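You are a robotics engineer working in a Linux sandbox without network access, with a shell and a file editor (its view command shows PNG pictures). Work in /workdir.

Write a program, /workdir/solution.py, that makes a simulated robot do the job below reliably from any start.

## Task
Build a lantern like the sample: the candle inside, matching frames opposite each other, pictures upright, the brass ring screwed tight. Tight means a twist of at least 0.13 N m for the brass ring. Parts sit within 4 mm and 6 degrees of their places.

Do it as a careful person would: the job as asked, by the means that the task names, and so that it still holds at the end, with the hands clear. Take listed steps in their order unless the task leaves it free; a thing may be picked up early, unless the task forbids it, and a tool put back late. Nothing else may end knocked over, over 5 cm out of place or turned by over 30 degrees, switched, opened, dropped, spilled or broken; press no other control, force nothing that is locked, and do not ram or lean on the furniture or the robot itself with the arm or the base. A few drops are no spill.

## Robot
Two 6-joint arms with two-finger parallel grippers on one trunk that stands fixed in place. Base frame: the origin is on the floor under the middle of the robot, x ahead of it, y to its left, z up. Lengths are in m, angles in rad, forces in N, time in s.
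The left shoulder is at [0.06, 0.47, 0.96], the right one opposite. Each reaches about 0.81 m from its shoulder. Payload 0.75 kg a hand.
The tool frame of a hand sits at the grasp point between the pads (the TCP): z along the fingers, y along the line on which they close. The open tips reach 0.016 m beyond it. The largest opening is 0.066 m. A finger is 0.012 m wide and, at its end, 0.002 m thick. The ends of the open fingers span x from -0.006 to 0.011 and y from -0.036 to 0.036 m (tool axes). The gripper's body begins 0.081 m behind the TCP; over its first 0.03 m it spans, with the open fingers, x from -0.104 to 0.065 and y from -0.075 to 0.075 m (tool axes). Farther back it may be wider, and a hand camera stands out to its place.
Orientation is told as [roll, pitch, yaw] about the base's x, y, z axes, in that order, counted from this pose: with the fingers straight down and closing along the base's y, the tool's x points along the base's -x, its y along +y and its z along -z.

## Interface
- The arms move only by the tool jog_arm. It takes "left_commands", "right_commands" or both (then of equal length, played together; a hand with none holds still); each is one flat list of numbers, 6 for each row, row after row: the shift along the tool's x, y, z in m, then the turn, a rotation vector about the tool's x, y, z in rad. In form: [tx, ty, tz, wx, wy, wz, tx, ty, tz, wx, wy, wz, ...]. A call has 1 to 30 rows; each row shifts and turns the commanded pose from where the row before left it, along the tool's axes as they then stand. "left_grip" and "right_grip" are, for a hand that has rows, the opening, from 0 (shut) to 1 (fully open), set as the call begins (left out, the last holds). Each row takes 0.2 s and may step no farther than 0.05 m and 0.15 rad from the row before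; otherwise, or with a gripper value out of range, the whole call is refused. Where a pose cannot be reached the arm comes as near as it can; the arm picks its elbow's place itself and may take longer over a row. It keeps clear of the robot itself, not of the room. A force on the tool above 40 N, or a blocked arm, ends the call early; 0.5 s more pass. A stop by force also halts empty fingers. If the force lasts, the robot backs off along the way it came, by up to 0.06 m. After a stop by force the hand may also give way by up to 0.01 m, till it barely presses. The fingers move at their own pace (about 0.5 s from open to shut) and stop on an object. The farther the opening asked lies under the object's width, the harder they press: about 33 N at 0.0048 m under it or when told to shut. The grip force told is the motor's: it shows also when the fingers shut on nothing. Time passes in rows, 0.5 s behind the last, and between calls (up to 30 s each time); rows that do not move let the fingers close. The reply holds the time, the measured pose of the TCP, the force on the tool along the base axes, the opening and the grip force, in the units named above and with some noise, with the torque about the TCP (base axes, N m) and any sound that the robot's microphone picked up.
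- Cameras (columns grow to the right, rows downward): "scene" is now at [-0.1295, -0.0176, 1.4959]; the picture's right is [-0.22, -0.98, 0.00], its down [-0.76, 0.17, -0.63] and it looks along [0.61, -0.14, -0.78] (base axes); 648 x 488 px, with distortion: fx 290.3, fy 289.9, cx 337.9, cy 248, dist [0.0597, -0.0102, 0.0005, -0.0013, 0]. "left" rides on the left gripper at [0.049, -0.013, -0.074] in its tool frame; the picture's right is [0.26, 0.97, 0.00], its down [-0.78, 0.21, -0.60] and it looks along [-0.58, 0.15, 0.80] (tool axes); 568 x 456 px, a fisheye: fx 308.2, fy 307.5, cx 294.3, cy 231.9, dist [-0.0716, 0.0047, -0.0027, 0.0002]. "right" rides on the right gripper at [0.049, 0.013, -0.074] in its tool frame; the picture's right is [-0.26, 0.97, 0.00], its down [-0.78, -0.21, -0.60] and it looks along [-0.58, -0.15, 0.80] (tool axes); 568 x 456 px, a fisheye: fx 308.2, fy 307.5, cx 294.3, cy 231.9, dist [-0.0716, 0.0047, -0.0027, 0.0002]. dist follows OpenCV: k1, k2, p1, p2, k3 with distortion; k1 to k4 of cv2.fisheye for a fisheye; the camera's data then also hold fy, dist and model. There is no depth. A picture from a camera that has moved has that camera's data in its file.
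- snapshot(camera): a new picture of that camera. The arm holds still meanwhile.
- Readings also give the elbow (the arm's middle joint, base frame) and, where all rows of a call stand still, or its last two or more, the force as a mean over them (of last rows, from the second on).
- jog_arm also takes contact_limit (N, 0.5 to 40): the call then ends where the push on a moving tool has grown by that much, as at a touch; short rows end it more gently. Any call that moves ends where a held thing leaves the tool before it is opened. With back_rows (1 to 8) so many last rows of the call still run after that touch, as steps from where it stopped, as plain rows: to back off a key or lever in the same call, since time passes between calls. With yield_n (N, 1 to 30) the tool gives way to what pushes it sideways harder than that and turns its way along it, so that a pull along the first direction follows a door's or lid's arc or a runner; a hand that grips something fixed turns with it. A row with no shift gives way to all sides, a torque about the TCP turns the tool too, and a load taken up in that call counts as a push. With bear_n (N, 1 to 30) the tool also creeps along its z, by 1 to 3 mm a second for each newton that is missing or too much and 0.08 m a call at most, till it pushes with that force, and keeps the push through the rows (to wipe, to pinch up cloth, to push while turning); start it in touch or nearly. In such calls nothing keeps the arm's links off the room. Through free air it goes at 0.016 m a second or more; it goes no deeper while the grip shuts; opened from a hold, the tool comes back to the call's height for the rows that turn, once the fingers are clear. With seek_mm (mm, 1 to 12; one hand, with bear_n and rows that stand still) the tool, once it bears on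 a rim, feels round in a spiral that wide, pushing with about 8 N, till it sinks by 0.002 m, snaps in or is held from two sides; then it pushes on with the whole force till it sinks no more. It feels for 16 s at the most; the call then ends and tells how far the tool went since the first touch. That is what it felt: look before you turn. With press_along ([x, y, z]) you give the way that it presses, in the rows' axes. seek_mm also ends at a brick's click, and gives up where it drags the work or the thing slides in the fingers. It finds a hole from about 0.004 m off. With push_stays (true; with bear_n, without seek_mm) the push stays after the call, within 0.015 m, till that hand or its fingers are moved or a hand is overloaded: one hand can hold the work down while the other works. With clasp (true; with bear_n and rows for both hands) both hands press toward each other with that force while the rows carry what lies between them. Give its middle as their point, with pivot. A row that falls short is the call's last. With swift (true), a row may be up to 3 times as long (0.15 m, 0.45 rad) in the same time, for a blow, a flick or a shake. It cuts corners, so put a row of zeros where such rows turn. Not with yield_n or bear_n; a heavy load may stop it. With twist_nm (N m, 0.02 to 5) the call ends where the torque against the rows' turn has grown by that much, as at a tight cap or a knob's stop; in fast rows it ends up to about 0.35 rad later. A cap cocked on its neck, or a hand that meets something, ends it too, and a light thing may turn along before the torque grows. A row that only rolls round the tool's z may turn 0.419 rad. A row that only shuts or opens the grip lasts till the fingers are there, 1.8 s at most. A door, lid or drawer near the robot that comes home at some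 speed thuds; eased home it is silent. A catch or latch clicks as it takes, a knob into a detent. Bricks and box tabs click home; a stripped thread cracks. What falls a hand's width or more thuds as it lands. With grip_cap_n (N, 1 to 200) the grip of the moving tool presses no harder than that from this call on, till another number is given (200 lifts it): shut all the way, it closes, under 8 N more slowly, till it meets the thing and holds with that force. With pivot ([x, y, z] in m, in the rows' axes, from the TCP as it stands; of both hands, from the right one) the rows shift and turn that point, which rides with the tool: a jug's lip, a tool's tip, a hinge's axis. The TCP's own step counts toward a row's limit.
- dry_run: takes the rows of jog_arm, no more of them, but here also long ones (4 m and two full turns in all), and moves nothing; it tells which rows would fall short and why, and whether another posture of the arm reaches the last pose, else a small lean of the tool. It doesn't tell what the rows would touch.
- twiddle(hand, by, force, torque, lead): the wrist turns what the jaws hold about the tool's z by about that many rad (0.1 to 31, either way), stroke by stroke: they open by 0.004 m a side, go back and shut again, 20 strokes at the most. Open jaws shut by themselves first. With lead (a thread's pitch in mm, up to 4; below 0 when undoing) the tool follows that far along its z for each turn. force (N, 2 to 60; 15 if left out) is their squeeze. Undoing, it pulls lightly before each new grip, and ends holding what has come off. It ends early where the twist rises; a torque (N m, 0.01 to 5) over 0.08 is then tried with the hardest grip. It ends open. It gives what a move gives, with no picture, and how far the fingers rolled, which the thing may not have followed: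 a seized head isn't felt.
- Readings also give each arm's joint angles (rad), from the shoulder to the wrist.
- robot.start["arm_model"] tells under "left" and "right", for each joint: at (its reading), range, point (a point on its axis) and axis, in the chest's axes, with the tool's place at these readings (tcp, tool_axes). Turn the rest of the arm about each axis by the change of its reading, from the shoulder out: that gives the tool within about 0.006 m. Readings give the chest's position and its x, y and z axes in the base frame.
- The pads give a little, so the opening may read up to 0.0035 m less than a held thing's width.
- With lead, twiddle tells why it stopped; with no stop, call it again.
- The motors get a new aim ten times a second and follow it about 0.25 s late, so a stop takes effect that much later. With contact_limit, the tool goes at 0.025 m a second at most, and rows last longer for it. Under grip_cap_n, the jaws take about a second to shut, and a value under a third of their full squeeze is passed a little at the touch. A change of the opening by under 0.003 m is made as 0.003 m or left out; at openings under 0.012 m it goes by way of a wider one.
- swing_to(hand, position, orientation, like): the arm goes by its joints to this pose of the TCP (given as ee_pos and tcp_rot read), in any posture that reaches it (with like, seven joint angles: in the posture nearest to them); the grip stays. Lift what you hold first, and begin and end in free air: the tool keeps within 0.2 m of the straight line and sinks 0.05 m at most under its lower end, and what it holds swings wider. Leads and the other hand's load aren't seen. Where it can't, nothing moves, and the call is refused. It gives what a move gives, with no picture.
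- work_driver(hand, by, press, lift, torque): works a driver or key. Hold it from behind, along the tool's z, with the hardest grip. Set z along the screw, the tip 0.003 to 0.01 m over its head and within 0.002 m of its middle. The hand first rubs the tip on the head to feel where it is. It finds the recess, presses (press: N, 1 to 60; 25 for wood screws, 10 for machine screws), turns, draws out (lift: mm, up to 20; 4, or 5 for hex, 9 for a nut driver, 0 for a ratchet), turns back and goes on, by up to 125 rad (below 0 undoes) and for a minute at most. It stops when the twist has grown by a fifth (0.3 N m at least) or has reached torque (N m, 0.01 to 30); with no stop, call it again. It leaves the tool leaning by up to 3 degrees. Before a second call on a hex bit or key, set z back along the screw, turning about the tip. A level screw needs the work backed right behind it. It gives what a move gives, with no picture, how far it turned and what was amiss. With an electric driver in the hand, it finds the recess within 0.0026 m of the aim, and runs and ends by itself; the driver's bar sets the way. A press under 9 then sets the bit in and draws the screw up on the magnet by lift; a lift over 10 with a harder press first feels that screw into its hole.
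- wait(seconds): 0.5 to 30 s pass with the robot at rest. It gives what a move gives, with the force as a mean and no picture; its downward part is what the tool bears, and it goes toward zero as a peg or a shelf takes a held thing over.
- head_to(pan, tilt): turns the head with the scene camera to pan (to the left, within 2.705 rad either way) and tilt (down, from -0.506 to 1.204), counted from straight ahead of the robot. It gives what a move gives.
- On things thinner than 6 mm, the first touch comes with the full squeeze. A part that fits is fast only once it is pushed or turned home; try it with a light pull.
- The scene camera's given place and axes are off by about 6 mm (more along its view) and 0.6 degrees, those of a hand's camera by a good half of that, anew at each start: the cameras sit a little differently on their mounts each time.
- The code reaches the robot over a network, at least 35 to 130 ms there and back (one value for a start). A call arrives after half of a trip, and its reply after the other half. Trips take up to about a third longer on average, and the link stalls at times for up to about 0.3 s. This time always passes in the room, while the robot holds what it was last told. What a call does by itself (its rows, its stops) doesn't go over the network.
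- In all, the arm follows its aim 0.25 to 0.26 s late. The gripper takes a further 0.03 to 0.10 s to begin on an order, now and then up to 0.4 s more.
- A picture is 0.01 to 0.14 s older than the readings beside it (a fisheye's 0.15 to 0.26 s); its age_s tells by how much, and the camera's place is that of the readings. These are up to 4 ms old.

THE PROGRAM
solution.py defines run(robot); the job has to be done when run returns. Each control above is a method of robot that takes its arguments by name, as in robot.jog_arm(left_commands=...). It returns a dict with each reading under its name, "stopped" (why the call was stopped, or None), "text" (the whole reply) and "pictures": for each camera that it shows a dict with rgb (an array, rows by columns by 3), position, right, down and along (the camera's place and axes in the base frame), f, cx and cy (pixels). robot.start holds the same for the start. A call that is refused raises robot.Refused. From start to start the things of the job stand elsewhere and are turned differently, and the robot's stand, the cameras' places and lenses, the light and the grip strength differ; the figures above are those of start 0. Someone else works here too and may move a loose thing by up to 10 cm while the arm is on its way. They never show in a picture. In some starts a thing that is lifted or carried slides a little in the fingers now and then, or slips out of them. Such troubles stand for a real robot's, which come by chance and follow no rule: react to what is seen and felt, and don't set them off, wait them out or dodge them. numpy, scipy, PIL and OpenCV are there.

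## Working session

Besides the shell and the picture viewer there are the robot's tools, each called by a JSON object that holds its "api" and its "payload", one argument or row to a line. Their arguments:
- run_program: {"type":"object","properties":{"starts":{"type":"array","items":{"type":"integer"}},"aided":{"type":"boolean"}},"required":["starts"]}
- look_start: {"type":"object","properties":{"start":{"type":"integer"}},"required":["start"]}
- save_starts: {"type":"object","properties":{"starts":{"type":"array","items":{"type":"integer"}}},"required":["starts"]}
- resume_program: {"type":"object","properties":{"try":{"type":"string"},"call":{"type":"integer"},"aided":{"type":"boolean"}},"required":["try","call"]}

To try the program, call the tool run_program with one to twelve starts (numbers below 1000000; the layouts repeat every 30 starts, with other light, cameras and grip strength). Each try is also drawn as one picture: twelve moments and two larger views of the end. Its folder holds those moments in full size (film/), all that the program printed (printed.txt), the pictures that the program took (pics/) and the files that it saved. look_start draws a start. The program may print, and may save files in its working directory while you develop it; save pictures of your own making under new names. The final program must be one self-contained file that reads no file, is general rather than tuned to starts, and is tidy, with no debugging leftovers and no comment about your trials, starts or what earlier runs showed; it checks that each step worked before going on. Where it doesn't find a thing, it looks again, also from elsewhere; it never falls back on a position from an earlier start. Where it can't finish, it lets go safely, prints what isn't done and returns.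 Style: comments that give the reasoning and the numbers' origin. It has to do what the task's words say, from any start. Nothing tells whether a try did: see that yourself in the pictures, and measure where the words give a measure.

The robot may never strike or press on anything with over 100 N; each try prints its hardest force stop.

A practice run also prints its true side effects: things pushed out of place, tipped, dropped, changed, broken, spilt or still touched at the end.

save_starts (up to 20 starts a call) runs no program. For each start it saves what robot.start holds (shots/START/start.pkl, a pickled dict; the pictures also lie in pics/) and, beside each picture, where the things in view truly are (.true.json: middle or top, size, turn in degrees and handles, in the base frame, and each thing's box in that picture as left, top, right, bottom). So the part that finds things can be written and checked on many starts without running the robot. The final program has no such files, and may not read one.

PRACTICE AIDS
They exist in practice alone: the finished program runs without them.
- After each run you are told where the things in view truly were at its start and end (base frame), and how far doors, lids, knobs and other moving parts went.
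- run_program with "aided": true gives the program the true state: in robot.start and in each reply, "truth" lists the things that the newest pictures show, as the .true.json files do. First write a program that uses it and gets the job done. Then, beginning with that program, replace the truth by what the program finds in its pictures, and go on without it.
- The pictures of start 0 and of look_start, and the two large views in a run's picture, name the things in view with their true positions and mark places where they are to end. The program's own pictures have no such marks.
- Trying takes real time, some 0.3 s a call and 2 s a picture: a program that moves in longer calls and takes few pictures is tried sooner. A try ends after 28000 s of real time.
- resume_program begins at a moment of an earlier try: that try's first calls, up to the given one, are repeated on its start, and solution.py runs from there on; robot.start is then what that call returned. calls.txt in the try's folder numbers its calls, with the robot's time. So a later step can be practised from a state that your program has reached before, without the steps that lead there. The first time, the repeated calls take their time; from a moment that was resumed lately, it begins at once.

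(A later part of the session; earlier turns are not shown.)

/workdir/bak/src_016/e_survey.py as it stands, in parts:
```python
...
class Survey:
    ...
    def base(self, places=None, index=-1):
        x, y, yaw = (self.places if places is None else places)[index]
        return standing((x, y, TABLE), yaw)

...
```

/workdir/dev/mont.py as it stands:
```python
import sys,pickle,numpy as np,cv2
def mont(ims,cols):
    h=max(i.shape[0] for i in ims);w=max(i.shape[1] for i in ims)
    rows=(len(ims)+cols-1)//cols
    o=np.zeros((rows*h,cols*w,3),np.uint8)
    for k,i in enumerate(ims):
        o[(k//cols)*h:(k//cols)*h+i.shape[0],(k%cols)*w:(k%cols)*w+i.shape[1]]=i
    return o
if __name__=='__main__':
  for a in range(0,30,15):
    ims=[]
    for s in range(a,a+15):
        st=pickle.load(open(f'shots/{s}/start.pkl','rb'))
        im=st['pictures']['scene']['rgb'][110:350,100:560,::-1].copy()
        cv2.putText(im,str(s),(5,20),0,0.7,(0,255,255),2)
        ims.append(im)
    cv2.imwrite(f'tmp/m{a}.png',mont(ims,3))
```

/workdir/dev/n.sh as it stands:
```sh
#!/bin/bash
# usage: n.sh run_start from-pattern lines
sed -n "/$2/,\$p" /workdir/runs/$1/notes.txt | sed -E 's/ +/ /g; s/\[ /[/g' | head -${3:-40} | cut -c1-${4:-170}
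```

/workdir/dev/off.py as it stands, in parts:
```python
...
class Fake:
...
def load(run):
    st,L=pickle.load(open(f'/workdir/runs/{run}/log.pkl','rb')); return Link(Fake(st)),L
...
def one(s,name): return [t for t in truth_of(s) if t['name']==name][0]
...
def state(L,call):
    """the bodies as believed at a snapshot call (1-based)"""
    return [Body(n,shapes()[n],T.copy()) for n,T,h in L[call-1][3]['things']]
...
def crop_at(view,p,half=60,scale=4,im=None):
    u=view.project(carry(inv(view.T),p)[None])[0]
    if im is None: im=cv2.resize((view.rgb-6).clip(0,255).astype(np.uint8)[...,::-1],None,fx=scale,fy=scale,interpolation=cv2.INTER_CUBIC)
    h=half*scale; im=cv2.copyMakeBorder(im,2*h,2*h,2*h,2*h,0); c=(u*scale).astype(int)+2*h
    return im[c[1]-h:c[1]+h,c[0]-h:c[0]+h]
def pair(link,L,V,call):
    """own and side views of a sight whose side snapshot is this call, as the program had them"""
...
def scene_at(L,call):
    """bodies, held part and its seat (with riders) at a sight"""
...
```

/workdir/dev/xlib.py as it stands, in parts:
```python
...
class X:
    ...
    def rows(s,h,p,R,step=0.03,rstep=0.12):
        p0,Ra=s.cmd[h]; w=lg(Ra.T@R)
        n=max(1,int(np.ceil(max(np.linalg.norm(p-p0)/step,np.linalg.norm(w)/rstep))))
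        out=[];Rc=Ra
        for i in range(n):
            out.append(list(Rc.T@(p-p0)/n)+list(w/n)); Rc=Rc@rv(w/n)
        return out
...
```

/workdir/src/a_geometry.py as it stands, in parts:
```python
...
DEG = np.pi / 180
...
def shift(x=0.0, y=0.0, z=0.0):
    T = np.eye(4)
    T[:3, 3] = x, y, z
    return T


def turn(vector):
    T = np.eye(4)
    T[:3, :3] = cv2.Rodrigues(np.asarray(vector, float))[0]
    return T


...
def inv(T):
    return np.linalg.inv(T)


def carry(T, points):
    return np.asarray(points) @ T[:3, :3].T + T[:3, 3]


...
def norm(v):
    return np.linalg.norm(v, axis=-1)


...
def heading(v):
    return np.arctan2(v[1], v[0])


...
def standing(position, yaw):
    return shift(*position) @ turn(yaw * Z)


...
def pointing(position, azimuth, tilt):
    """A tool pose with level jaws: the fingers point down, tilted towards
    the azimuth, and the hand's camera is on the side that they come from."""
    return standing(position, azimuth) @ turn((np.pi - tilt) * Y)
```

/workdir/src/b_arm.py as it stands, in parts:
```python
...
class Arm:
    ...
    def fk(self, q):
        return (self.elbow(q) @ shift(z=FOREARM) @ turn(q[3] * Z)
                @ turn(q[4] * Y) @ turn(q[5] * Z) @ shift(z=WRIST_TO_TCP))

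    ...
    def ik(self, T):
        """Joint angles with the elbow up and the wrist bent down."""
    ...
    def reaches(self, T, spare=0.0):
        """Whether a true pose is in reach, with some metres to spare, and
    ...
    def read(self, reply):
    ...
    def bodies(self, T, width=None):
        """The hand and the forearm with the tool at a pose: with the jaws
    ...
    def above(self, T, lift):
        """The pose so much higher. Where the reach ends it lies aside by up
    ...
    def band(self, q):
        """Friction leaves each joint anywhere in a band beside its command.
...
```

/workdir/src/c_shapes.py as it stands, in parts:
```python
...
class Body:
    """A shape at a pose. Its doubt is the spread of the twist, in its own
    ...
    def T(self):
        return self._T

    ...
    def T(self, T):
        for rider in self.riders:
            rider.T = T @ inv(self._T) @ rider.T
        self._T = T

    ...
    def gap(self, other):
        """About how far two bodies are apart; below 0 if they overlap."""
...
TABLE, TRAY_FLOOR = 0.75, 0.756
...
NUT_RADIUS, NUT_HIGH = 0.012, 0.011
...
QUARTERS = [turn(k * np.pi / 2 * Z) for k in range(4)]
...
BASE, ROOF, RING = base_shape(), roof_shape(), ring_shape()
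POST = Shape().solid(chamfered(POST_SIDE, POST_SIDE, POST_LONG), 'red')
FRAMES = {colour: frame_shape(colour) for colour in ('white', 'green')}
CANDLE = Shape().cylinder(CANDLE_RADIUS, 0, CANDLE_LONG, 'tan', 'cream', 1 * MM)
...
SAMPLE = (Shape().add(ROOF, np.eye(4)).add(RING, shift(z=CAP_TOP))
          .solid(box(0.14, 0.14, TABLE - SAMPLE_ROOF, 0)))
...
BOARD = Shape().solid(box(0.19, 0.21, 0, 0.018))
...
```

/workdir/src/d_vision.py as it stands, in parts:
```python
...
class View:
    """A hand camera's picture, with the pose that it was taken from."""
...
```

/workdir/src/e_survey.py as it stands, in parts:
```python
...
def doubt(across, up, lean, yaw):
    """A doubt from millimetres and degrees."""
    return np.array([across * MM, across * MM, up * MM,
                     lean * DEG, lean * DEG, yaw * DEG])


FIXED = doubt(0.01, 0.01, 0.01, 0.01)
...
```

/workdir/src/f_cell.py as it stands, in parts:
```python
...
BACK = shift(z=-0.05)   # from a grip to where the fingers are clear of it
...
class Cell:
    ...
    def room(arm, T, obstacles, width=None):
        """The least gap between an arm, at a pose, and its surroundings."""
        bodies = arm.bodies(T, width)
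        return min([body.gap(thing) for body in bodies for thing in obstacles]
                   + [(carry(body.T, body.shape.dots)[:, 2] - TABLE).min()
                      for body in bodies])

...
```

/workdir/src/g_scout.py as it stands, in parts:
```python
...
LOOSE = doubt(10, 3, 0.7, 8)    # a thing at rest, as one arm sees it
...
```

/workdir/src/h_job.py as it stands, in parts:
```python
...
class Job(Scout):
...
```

View /workdir/tmp/a.png

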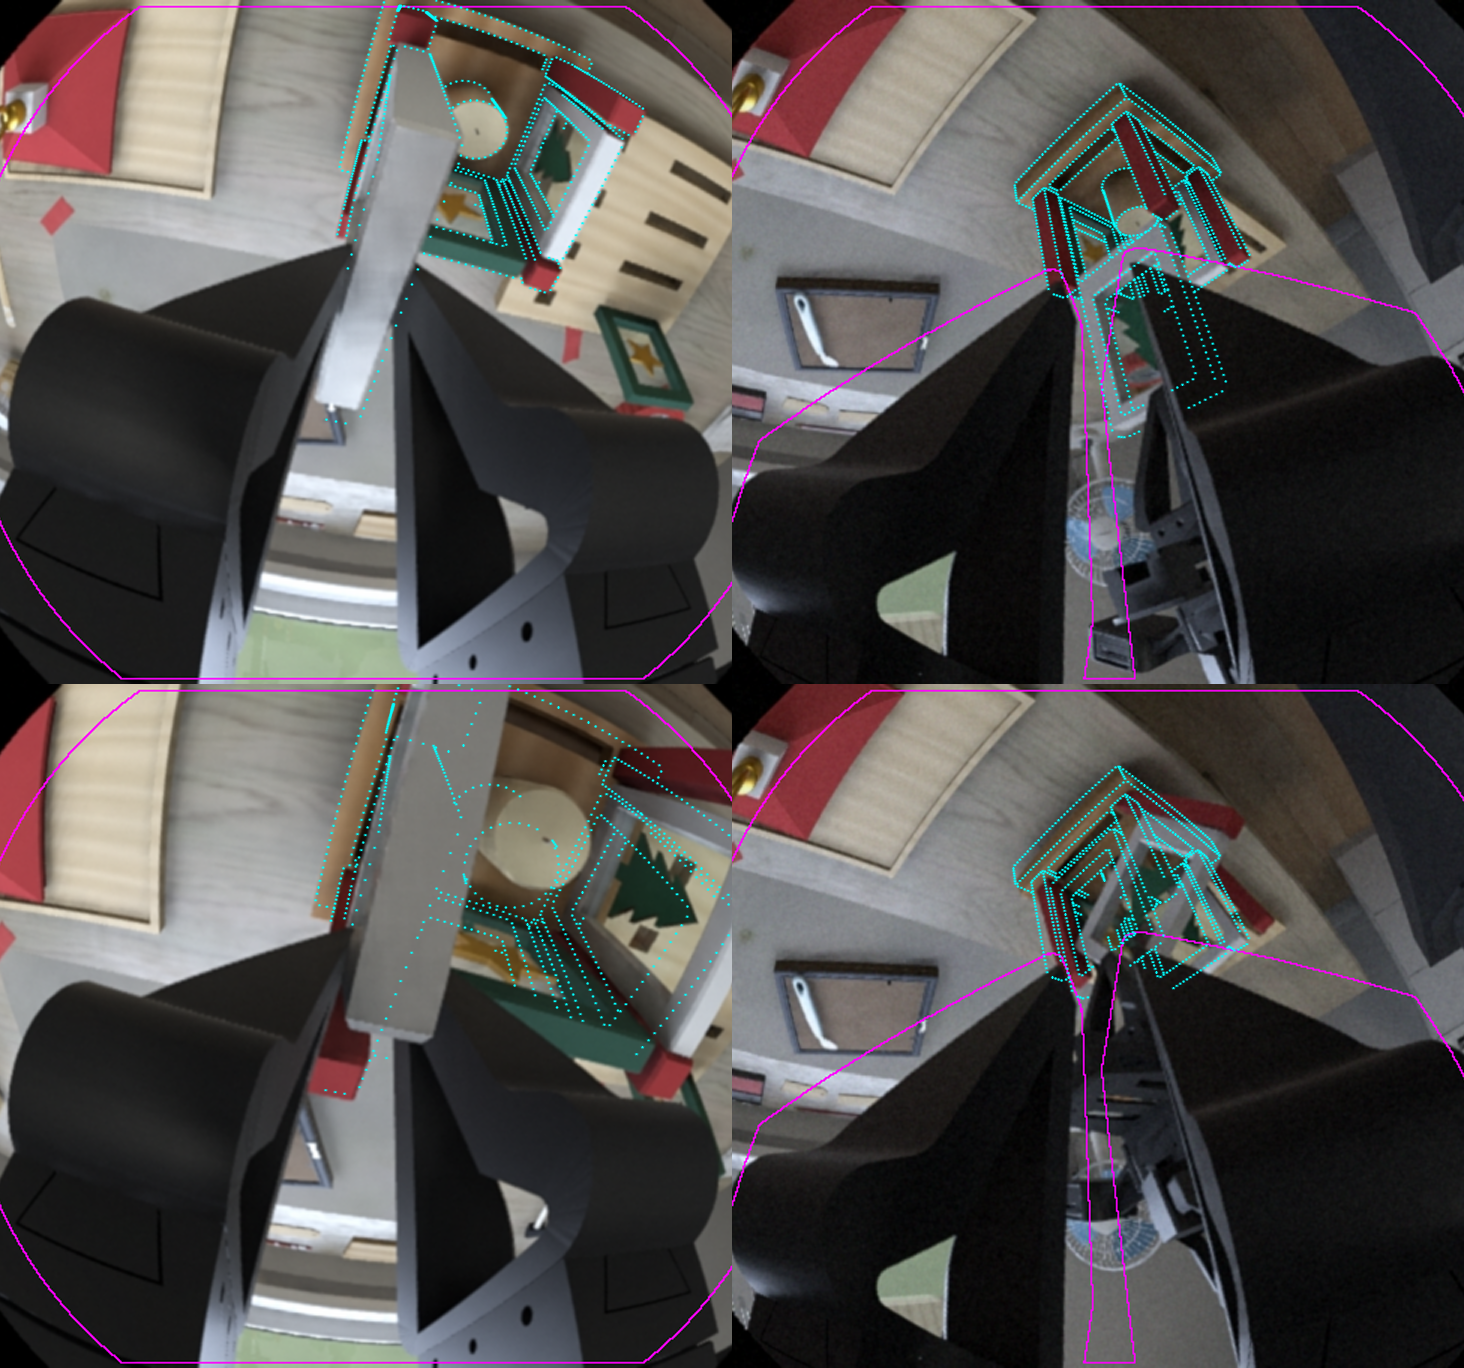

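```bash
cd /workdir; dev/n.sh 019_start50 'green frame left' 52 130
```

```text
[559] ===== green frame left tilt 30 -24
[564] match board 0.69 [0.05 -0.95 0.3 -12.97 -2.62 4.67]
[564] match green frame 0.69 [-0.18 0.01 -0.01 1.54 0.26 0.76]
[567] take miss [0.38 -0.58 0.52 3.43 1.12 -2.23]
[568] width 0.0109 33.0
[569] lifted [-0.48 -0.48 -1.73] [-0.1 -0.1 -3.6]
[575] sight 0.71 [0.09 -0.24 0.24 1.16 -6.21 6.4 ] 0.82 [0.17 0.95 0.65 2.46 0.59 -0.53] [0.83 1.6 0.53]
[583] sight 0.6 [-2.24 2.58 -1.26 19.65 25.2 -0.98] 0.83 [-0.26 -0.54 -0.64 2.8 4.84 0.24] [-0.34 1.72 0.45]
[586] hover [-0.67 0.66 3.28 3.73 -0.33 -2.41]
[587] try 0 [2.64 0.35 1.35 -0.8 -11.74 1.4 ]
[592] sight 0.63 [-2.48 0.63 0.31 8.01 27.35 -4.26] 0.79 [0.49 -0.4 -0.49 2.48 1.89 -2.1 ] [-0.12 0.89 0.41]
[595] hover [-0.56 -1.35 3.79 -1.49 -0.88 -1.45]
[596] try 1 [1.23 -0.06 2.2 3.03 -7.2 0.79]
[601] sight 0.63 [-1.08 0.81 0.7 4.06 4.23 -1.32] 0.79 [-0.21 0.11 0.29 1.76 2.87 0.64] [0.28 1.31 1.08]
[604] hover [0.56 1.11 3.35 0.67 1.62 1.54]
[605] try 2 [3.48 0.87 1.42 -1.72 -10.43 8.86]
[610] sight 0.63 [-3.69 -0.42 0.09 -5.42 34.07 0.45] 0.8 [-0.05 0.04 0.12 1.56 3.03 1.15] [0.19 1.47 1.2 ]
[613] hover [-0.6 -0.2 4.67 -0.12 -0.06 1.09]
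[614] try 3 [-0.52 1.13 1.47 -1.04 -4.31 0.74]
[619] sight 0.64 [0.26 0.04 0.85 -1.47 0.24 1.14] 0.75 [0.33 0.09 0.06 1.38 0.97 -1.67] [0.2 1.27 0.96]
[622] hover [0.3 -2.77 2.17 -5.52 4.79 0.48]
[623] try 4 [1.73 0.95 1.49 -1.11 -12.26 8. ]
[628] sight 0.63 [1.25 -2.81 -0.19 -27.76 -8.8 -6.33] 0.81 [-0.22 -0.25 -0.23 1.14 1.99 2.08] [-0.04 1.24 1.15]
[631] hover [1.49 1.64 6.01 3.03 -2.65 -0.68]
[632] try 5 [1.82 0.51 -0.27 -0.59 -5.11 1.01]
[633] half [3. 0.84 -0.54 -1.41 -9.24 4.16]
[638] sight 0.61 [-0.14 0.83 0.72 5.16 -1.76 -1.81] 0.82 [-0.17 0.39 -0.29 1.85 2.58 -1.91] [0.41 0.79 1.31]
[641] hover [-2.69 -0.67 4.4 -2.47 -1.96 5.33]
[642] try 6 [0.46 -1.52 0.21 2.9 -3.31 -4.92]
[647] sight 0.7 [0.21 -0.33 1.04 -1.69 2.22 -1.81] 0.82 [-0.01 -0.02 0.22 1.65 2.73 1.46] [0.07 1.36 1.18]
[650] hover [0.95 -0.87 1.47 -2.52 5.53 0.4 ]
[651] try 7 [3.39 0.32 -0.28 -3.86 -9.07 10.58]
[656] sight 0.63 [0.33 0.2 0.89 1.39 -3.4 -6.63] 0.84 [0.07 -0.24 0.17 1.77 2.3 -0.24] [0.08 1.3 1.19]
[659] hover [-1.16 0.94 2.24 -5.65 3.56 -3.09]
[660] try 8 [0.25 2.74 0.5 -3.01 -8.12 2.53]
[665] sight 0.69 [-1.29 -0.13 -0.28 -5.7 8.31 2.86] 0.83 [0.12 0.25 -0.27 2.27 1.97 -1.02] [0.13 0.82 1.33]
[668] hover [-0.63 -0.21 3.49 0.82 -1.88 1.46]
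[669] try 9 [1.52 -2.79 -0.29 -4.42 -7.06 -0.69]
[670] TROUBLE the green frame does not go in
[671] hemmed in
[672] hemmed in
[682] sight 0.71 [-1.35 0.26 1.21 5.61 4.08 12.11] 0.79 [0.14 0.43 1.36 6.46 -5.39 6.07] [0.16 0.76 -0.04]
[690] sight 0.66 [-0.19 0.51 -1.58 -2.09 1.65 -6.41] 0.82 [-0.3 -0.19 -1.05 3.04 -0.01 -3.04] [0.18 0.68 0.75]
[693] hover [0.93 -1.2 4.64 -3.95 -3.44 -2.26]
[694] try 0 [0.65 -0.58 -0.8 -0.08 -1.2 -0.64]
[699] sight 0.64 [0.49 -0.47 0.76 -0.54 8.1 -1.91] 0.79 [-0.24 -0.66 -0.33 1.85 2.37 -3.1 ] [-0.04 0.46 0.53]
[702] hover [-0.41 -1.09 2.19 -4.61 2.27 1.37]
[703] try 1 [2.94 0.42 -0.92 0.99 -13.98 4.88]
[708] sight 0.67 [2.29 1.05 1.77 8.3 -24.04 -2.23] 0.82 [0.42 0.19 0.18 2.31 1.12 3.81] [-0.27 0.97 1.21]
[711] hover [1.01 0.1 2.1 -3.19 1.54 -0.66]
[712] try 2 [2.78 0.08 -0.24 -1.54 -7.41 2.08]
[717] sight 0.58 [0.53 0.41 0.51 5.74 -3.41 7.61] 0.81 [0.01 -0.27 -0.25 1.83 0.99 -3.24] [-0.04 0.6 0.77]
```

```bash
cd /workdir && cat > tmp/v2.py <<'E'
exec(open('/workdir/dev/off.py').read())
run=sys.argv[1]; link,L=load(run); rows=[]
for c in map(int,sys.argv[2:]):
    B,part,seat=scene_at(L,c); own,side=pair(link,L,None,c)
    foot=part.T[:3,3]
    rows.append(np.hstack([cv2.resize(v.rgb.clip(0,255).astype(np.uint8)[...,::-1],None,fx=400/456,fy=400/456) for v in (own,side)]+[crop_at(side,foot,50,4)]))
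cv2.imwrite('/workdir/tmp/a.png',np.vstack(rows))
E
python3 tmp/v2.py 019_start50 583 592 && grep -c . runs/019_start50/notes.txt && dev/n.sh 019_start50 '\[7[2-9].\] final' 3 130; grep -n "=====\|final\|TROUBLE" runs/019_start50/notes.txt | tail -16 | cut -c1-120
```

```text
547
[729] final [-0.5 0.8 -1.19 0.67 -4.57 6.46]
[729] ===== white frame left tilt 15 -2
[734] match board 0.66 [0.22 0.46 -0.96 0.66 1.7 2.32]
262:[490] final [ 0.16 -0.54  0.06  3.13 -4.4  -1.77]
263:[490] ===== post left tilt 20 0
276:[524] final [ 0.05  0.12  0.09 -1.49  5.61 -3.8 ]
277:[524] ===== post left tilt 20 0
290:[559] final [ 0.09 -0.21  0.3  -0.14  4.49 -3.76]
291:[559] ===== green frame left tilt 30 -24
329:[670] TROUBLE the green frame does not go in
348:[729] final [-0.5   0.8  -1.19  0.67 -4.57  6.46]
349:[729] ===== white frame left tilt 15 -2
362:[765] final [ 0.14  1.25  0.55 10.1  -2.58  1.67]
363:[765] ===== white frame left tilt 45 -33
405:[880] TROUBLE the white frame does not go in
442:[988] TROUBLE the white frame does not go in
477:[1094] TROUBLE the white frame does not go in
511:[1199] TROUBLE the white frame does not go in
546:[1305] TROUBLE the white frame does not go in
```

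View /workdir/tmp/a.png

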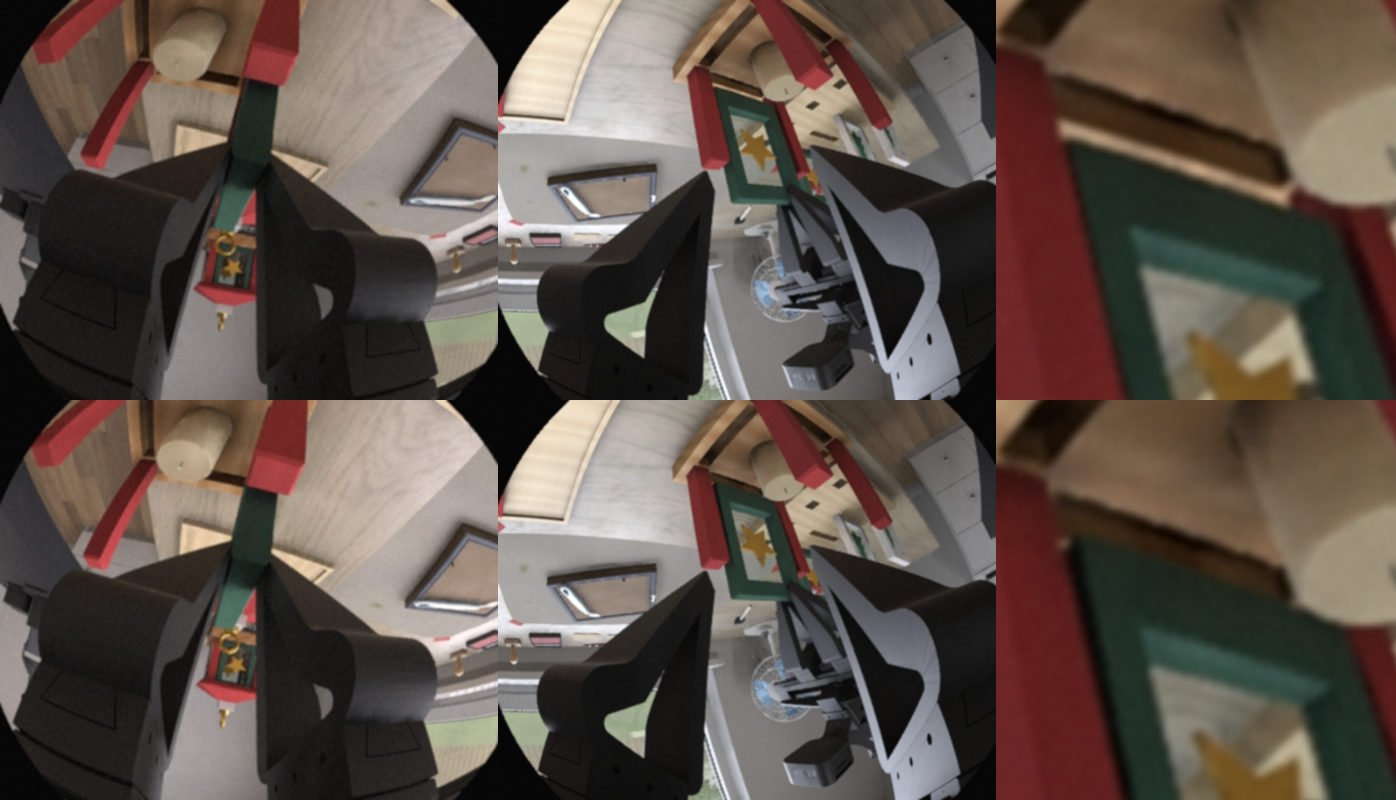

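```bash
cd /workdir && dev/n.sh 019_start50 '\[765\] ===== white' 42 125
```

```text
[765] ===== white frame left tilt 45 -33
[770] match board 0.82 [-0.04 -0.05 1.15 -5.38 -3.11 5.26]
[770] match white frame 0.8 [-0.12 0.03 -0.03 0.45 1.04 -0.1 ]
[773] take miss [-0.97 -0.73 0.77 -0.16 -4.09 3.87]
[774] width 0.0112 33.1
[775] lifted [-0.77 0.02 -2.64] [-0.4 1.1 -5.2]
[781] sight 0.69 [-0.5 -0.72 -0.31 -6.37 -4.21 -3.5 ] 0.65 [0.2 0.11 0.27 2.51 -3.45 -4.09] [0.73 0.63 -0.41]
[789] sight 0.65 [0.62 0.47 -0.11 2.03 -2.08 -7.97] 0.68 [-0.51 0.02 0.41 5.05 0.37 7.9 ] [-1.89 1.73 -0.1 ]
[792] hover [-0.74 2.17 0.65 11.57 4.62 2.63]
[793] try 0 [0.85 -2.43 0.32 -3.26 -5.26 -1.85]
[798] sight 0.61 [-0.8 -0.73 0.28 -4.79 6.28 10.01] 0.68 [0.2 -0.23 -0.22 5.51 -0.49 -0.66] [-1.53 0.16 -0.71]
[801] hover [-0.07 0.96 1.21 1.74 -0.74 0.38]
[802] try 1 [0.03 0.59 -3. 4.57 -7.07 -1.97]
[803] half [0.23 0.59 -2.85 5.47 -8.82 -2.99]
[808] sight 0.65 [-0.32 1.23 0.49 10.19 7.08 1.72] 0.68 [-0.15 0.07 -0.07 4.86 0.96 1.48] [-3.56 1.09 0.16]
[811] hover [-0.2 -1.47 4.74 0.03 0.97 1.94]
[812] try 2 [1.82 -2.58 0.71 3.78 -14.98 -6.81]
[817] sight 0.62 [-1.45 0.28 -0.26 6.81 10.49 -0.61] 0.66 [-0.08 0.06 0.04 5.61 0.79 -1.44] [-2.4 1.49 0.05]
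[820] hover [1.99 2.29 2.5 7.14 -0.64 -2.1 ]
[821] try 3 [0.47 1.38 -2.54 1.16 -1.11 0.43]
[822] half [1.2 0.74 -4.45 -2.2 -4.89 0.2 ]
[823] down [3.08 -1.57 -4.49 -5.69 -12.38 -4.97]
[828] sight 0.65 [-0.79 -0.46 1.29 -2.92 10.23 0.4 ] 0.67 [0.02 0.15 -0.21 5.58 0.21 -2.37] [-2.89 0.28 -0.11]
[831] hover [-2.57 0.39 3.26 1.05 2.62 4.25]
[832] try 4 [0.61 -1.05 0.42 2.1 -10.24 -5.39]
[837] sight 0.57 [-2.51 0.44 0.13 5.66 21.01 2.95] 0.68 [-0.13 -0.21 -0.12 4.64 1.84 1.11] [-1.47 1.27 0.34]
[840] hover [1.76 -0.44 4.29 4.63 -0.24 -1.25]
[841] try 5 [2.52 -0.29 -0.47 3.51 -9.79 -1.18]
[846] sight 0.66 [0.65 0.23 0.66 -0.62 -2.13 -0.2 ] 0.67 [0.1 0.66 0.08 5.56 1.47 0.56] [-1.78 0.86 0.81]
[849] hover [-0.39 3.04 4.43 0.05 1.66 -1.15]
[850] try 6 [0.66 1.1 -2.16 -6.2 -4.06 0.05]
[851] half [0.96 0.62 -2.1 -6.42 -5.77 -2.01]
[856] sight 0.66 [-0.41 -0.76 0.78 -4.84 3.36 -0.42] 0.67 [-0.11 -0.14 -0.07 5. 1.77 -0.02] [-1.7 0.83 0.6 ]
[859] hover [-0.64 -2.1 3.29 -0.52 -1.61 0.24]
[860] try 7 [1.13 -2.06 0.45 1.08 -17.23 -4.95]
[865] sight 0.64 [-1.05 -0.52 0.13 -1.56 12.89 -1.78] 0.68 [-0.06 -0.1 0.05 3.78 2.37 1.06] [-1.68 1.89 0.33]
[868] hover [0.52 2.5 1.67 6.11 3.92 -0.99]
[869] try 8 [1.32 1.62 -1.91 4.65 1.6 0.69]
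[870] half [1.39 0.82 -2.37 2.03 0.9 -0.39]
[875] sight 0.61 [-0.66 -0.43 1.84 0.42 2.1 6.45] 0.68 [0.04 -0.22 -0.12 3.9 2.71 0.18] [-1.69 0.7 0.59]
[878] hover [-1.88 1.08 4.43 -4.28 -3.69 -0.61]
[879] try 9 [-2.07 0.17 0.05 1.93 -10.03 -7.89]
```

```bash
cd /workdir; python3 - <<'E'
exec(open('/workdir/dev/off.py').read())
link,L=load('019_start45')
for i in list(range(199,204))+list(range(227,233))+list(range(241,246))+list(range(269,274)):
    n,k,r,s=L[i]; s=s['right']; print(i+1,n,len(k.get('right_commands',[]))//6,k.get('right_grip'),r.get('time_s'),s['tool'][:3,3]*1e3,(s['tool']-s['goal'])[2,3].round(4),r.get('right_ft_force'),s['width'],r.get('right_finger_force'))
ims=[]
cs=[i+1 for i in range(150,169) if L[i][0]=='snapshot' and L[i][1]['camera']=='left']
B,part,seat=scene_at(L,cs[-1]); own,side=pair(link,L,None,cs[-1])
ims=[crop_at(v,carry(part.T,.015*Z),45,5) for v in (own,side)]
for c in (227,):
    p=L[c-1][2]['pictures']['right']; s=L[c-1][3]['right']; v=View(p,s['tool']@s['mount'],FIXED); ring=[b for b in state(L,c) if b.name=='ring'][0]
    ims.append(crop_at(v,carry(ring.T,.015*Z),45,5))
cv2.imwrite('/workdir/tmp/a.png',np.hstack(ims))
E
```

```text
200 jog_arm 5 None 282.4 [ 353.76 -282.89  876.69] 0.0006 [0.1, -0.4, 1.8] 0.014 0.0
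201 jog_arm 5 None 283.9 [ 355.35 -283.78  856.44] 0.0004 [-0.7, -0.7, 2.6] 0.014 0.2
202 jog_arm 4 None 285.3 [ 355.72 -283.29  847.99] 0.0019 [0.0, 0.1, 6.6] 0.0144 0.5
203 jog_arm 1 0.0 286.4 [ 355.74 -283.09  848.87] 0.0028 [-1.4, -0.3, 12.1] 0.0051 21.0
204 jog_arm 4 None 287.8 [ 355.94 -283.08  848.67] 0.0026 [-1.0, -0.2, 22.0] 0.0051 21.1
228 jog_arm 5 None 318.2 [ 360.25 -282.22  877.04] 0.0013 [-0.1, 0.3, 2.9] 0.014 0.1
229 jog_arm 5 None 319.7 [ 358.94 -282.55  857.02] 0.0013 [0.8, 0.4, 1.8] 0.014 0.1
230 jog_arm 4 None 321.6 [ 359.43 -282.63  847.19] 0.0014 [-0.6, -0.2, 13.6] 0.0129 16.8
231 jog_arm 1 0.0 322.4 [ 359.43 -282.63  847.19] 0.0014 [-0.4, -0.6, 12.4] 0.0129 17.6
232 jog_arm 1 0.3166666666666667 324.4 [ 359.66 -282.53  848.64] 0.0014 [0.2, -0.3, 0.5] 0.0207 0.0
233 jog_arm 6 None 326.1 [ 358.34 -281.79  894.28] -0.0029 [0.8, -0.7, -4.5] 0.0207 0.0
242 jog_arm 5 None 343.8 [ 359.62 -281.34  876.2 ] 0.001 [-1.2, 0.4, 3.0] 0.0137 0.0
243 jog_arm 5 None 345.3 [ 360.43 -282.53  856.55] 0.0013 [0.6, 0.4, 4.1] 0.0137 0.0
244 jog_arm 4 None 346.6 [ 360.44 -282.56  847.9 ] 0.0027 [-1.0, -0.1, 8.2] 0.014 0.7
245 jog_arm 1 0.0 347.6 [ 360.34 -282.25  848.4 ] 0.0032 [-0.1, 0.6, 14.4] 0.0051 20.9
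246 jog_arm 3 None 348.8 [ 360.5  -282.34  848.32] 0.0031 [-3.6, -1.1, 20.6] 0.0051 21.3
270 jog_arm 5 None 379.1 [ 361.32 -280.7   877.11] 0.0023 [1.7, 0.1, 3.4] 0.014 0.1
271 jog_arm 5 None 380.6 [ 361.43 -282.22  855.33] 0.0005 [0.3, 1.3, 3.1] 0.014 0.1
272 jog_arm 4 None 382.0 [ 360.12 -281.45  846.78] 0.002 [0.5, -0.6, 6.9] 0.0144 1.1
273 jog_arm 1 0.0 383.7 [ 360.2  -281.33  846.59] 0.0018 [2.1, -0.1, 13.4] 0.0133 20.9
274 jog_arm 1 0.3227272727272727 386.0 [ 359.33 -281.74  848.2 ] 0.0016 [0.0, 0.8, 0.3] 0.0211 0.1
```

View /workdir/tmp/a.png

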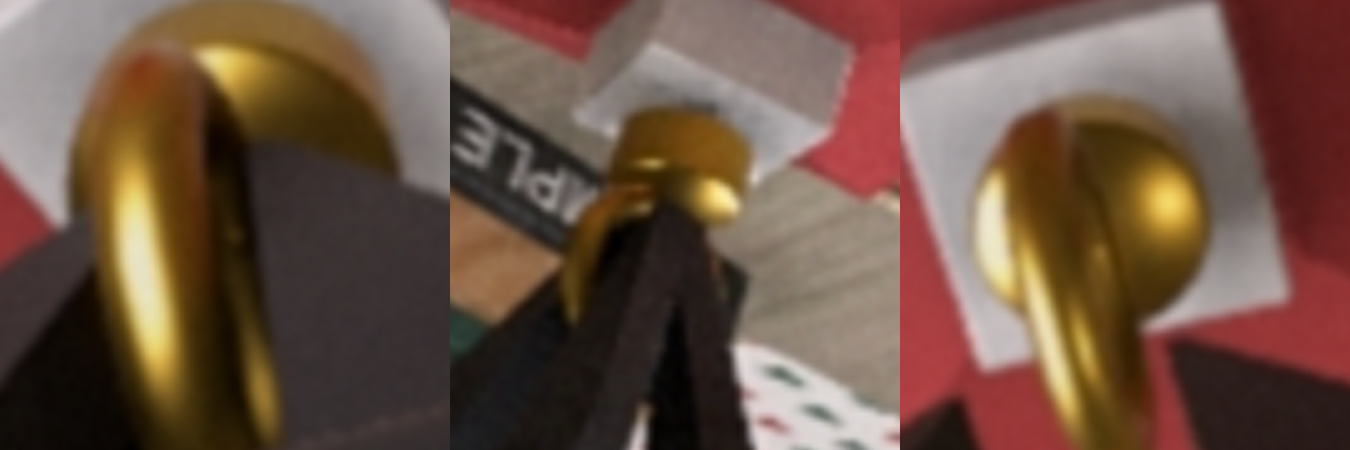

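```bash
cd /workdir; cat > dev/restore.py <<'E'

# ---- development: rebuild the Job's beliefs from the log of an earlier try
def restore(job, run, call, L=None):
    import pickle
    L = L or pickle.load(open(f'/workdir/runs/{run}/log.pkl', 'rb'))[1]
    S = {'base':BASE,'post':POST,'white frame':FRAMES['white'],'green frame':FRAMES['green'],'candle':CANDLE,'roof':ROOF,'ring':RING,'board':BOARD,'sample':SAMPLE}
    D = {'ring': doubt(3, 3, 2, 5), 'candle': doubt(10, 3, 0.7, 0.01)}
    snaps = [i for i in range(len(L)) if 'things' in L[i][3]]
    i = next((i for i in snaps if i >= call), snaps[-1])
    for arm in job.link.arms:
        e = L[call - 1][3][arm.hand]
        arm.offsets, arm.mount, arm.q, arm.width = e['off'], e['mount'], e['q'], e['width']
        arm.goal, arm.aim, arm.way, arm.trim = e['goal'], e['aim'], e['way'], e['trim']
        middle, half = arm.band(arm.aim)
        arm.command = arm.fk(arm.aim - middle + arm.way * half)
    job.things = [Body(n, S[n], T.copy(), D.get(n, LOOSE)) for n, T, h in L[i][3]['things']]
    for t in job.things:
        if t.name in ('base', 'roof', 'ring', 'board', 'candle'): setattr(job, t.name, t)
    for t in job.things:
        if t.name in ('post', 'white frame', 'green frame', 'candle'):
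            if norm((inv(job.base.T) @ t.T)[:2, 3]) < .08: job.base.riders.append(t)
            elif t.name != 'candle' and norm((inv(job.board.T) @ t.T)[:2, 3]) < .11: job.board.riders.append(t)
        if t.name == 'ring' and norm((inv(job.roof.T) @ t.T)[:2, 3]) < .01: job.roof.riders.append(t)
    tray = max((job.roof.T @ quarter for quarter in QUARTERS), key=lambda T: T[0, 0])
    job.free_spots = [np.r_[carry(tray, (x, 0.125, 0))[:2], TRAY_FLOOR] for x in (0, 0.04, -0.04)]
E
cat > tmp/p.py <<'E'
exec(open('/workdir/dev/off.py').read()); exec(open('/workdir/dev/restore.py').read())
def NOTE(*a): print(*a)
st,L=pickle.load(open('/workdir/runs/019_start42/log.pkl','rb')); job=Job(Fake(st)); restore(job,'',147,L)
t=one(42,'brass ring'); arm=job.right
T0=standing(t['centre'],t['yaw']*DEG)@turn(t['tilt']*DEG*X)@shift(z=-.0237)
print(job.roof.T[:3,3], [b.name for b in job.things])
for dy in (0,-.002):
    ring=Body('ring',RING,shift(y=dy)@T0)
    nut = carry(ring.T, NUT_HIGH / 2 * Z); in_nut = inv(standing(nut, heading(-ring.T[:, 2]))) @ ring.T
    for tilt,roll in ((47,0),(41,180),(0,0),(0,180)):
        T=ring.T@inv(in_nut) @ pointing((0, 0, 0), 0, tilt * DEG)@ turn(roll * DEG * Z) @ shift(z=-0.01)
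        print(tilt,roll,[arm.reaches(U,.008) for U in (T,T@BACK,arm.above(T,.02))],[min((round(b.gap(o)*1e3),b.name,o.name) for b in arm.bodies(U,.044) for o in job.things+job.zones) for U in (T,T@BACK)],arm.room(arm,T,[],.044) if 0 else round(job.room(arm,T,[],.044)*1e3),arm.ik(T))
E
python3 tmp/p.py
```

```text
[ 0.44 -0.4   0.75] ['board', 'post', 'post', 'post', 'post', 'white frame', 'white frame', 'green frame', 'green frame', 'base', 'roof', 'sample', 'candle']
47 0 [np.True_, np.True_, np.True_] [(2, 'hand', 'roof'), (37, 'hand', 'roof')] 8 [ 0.53  1.04  1.06 -0.17  1.85  2.94]
41 180 [np.True_, np.True_, np.True_] [(3, 'hand', 'roof'), (39, 'hand', 'roof')] 11 [ 0.52  0.95  1.18 -0.15  1.71 -0.19]
0 0 [np.True_, np.True_, np.True_] [(5, 'hand', 'roof'), (43, 'hand', 'roof')] 12 [ 0.45  0.49  1.9  -0.    0.76  2.84]
0 180 [np.True_, np.True_, np.True_] [(3, 'hand', 'roof'), (41, 'hand', 'sample')] 12 [ 0.45  0.49  1.9  -0.    0.76 -0.3 ]
47 0 [np.True_, np.True_, np.True_] [(1, 'hand', 'roof'), (35, 'hand', 'roof')] 8 [ 0.53  1.03  1.07 -0.17  1.85  2.94]
41 180 [np.True_, np.True_, np.True_] [(2, 'hand', 'roof'), (37, 'hand', 'roof')] 11 [ 0.52  0.95  1.19 -0.15  1.71 -0.19]
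0 0 [np.True_, np.True_, np.True_] [(5, 'hand', 'roof'), (42, 'hand', 'roof')] 12 [ 0.44  0.49  1.9  -0.    0.75  2.83]
0 180 [np.True_, np.True_, np.True_] [(2, 'hand', 'roof'), (40, 'hand', 'sample')] 12 [ 0.44  0.49  1.9  -0.    0.75 -0.31]
```

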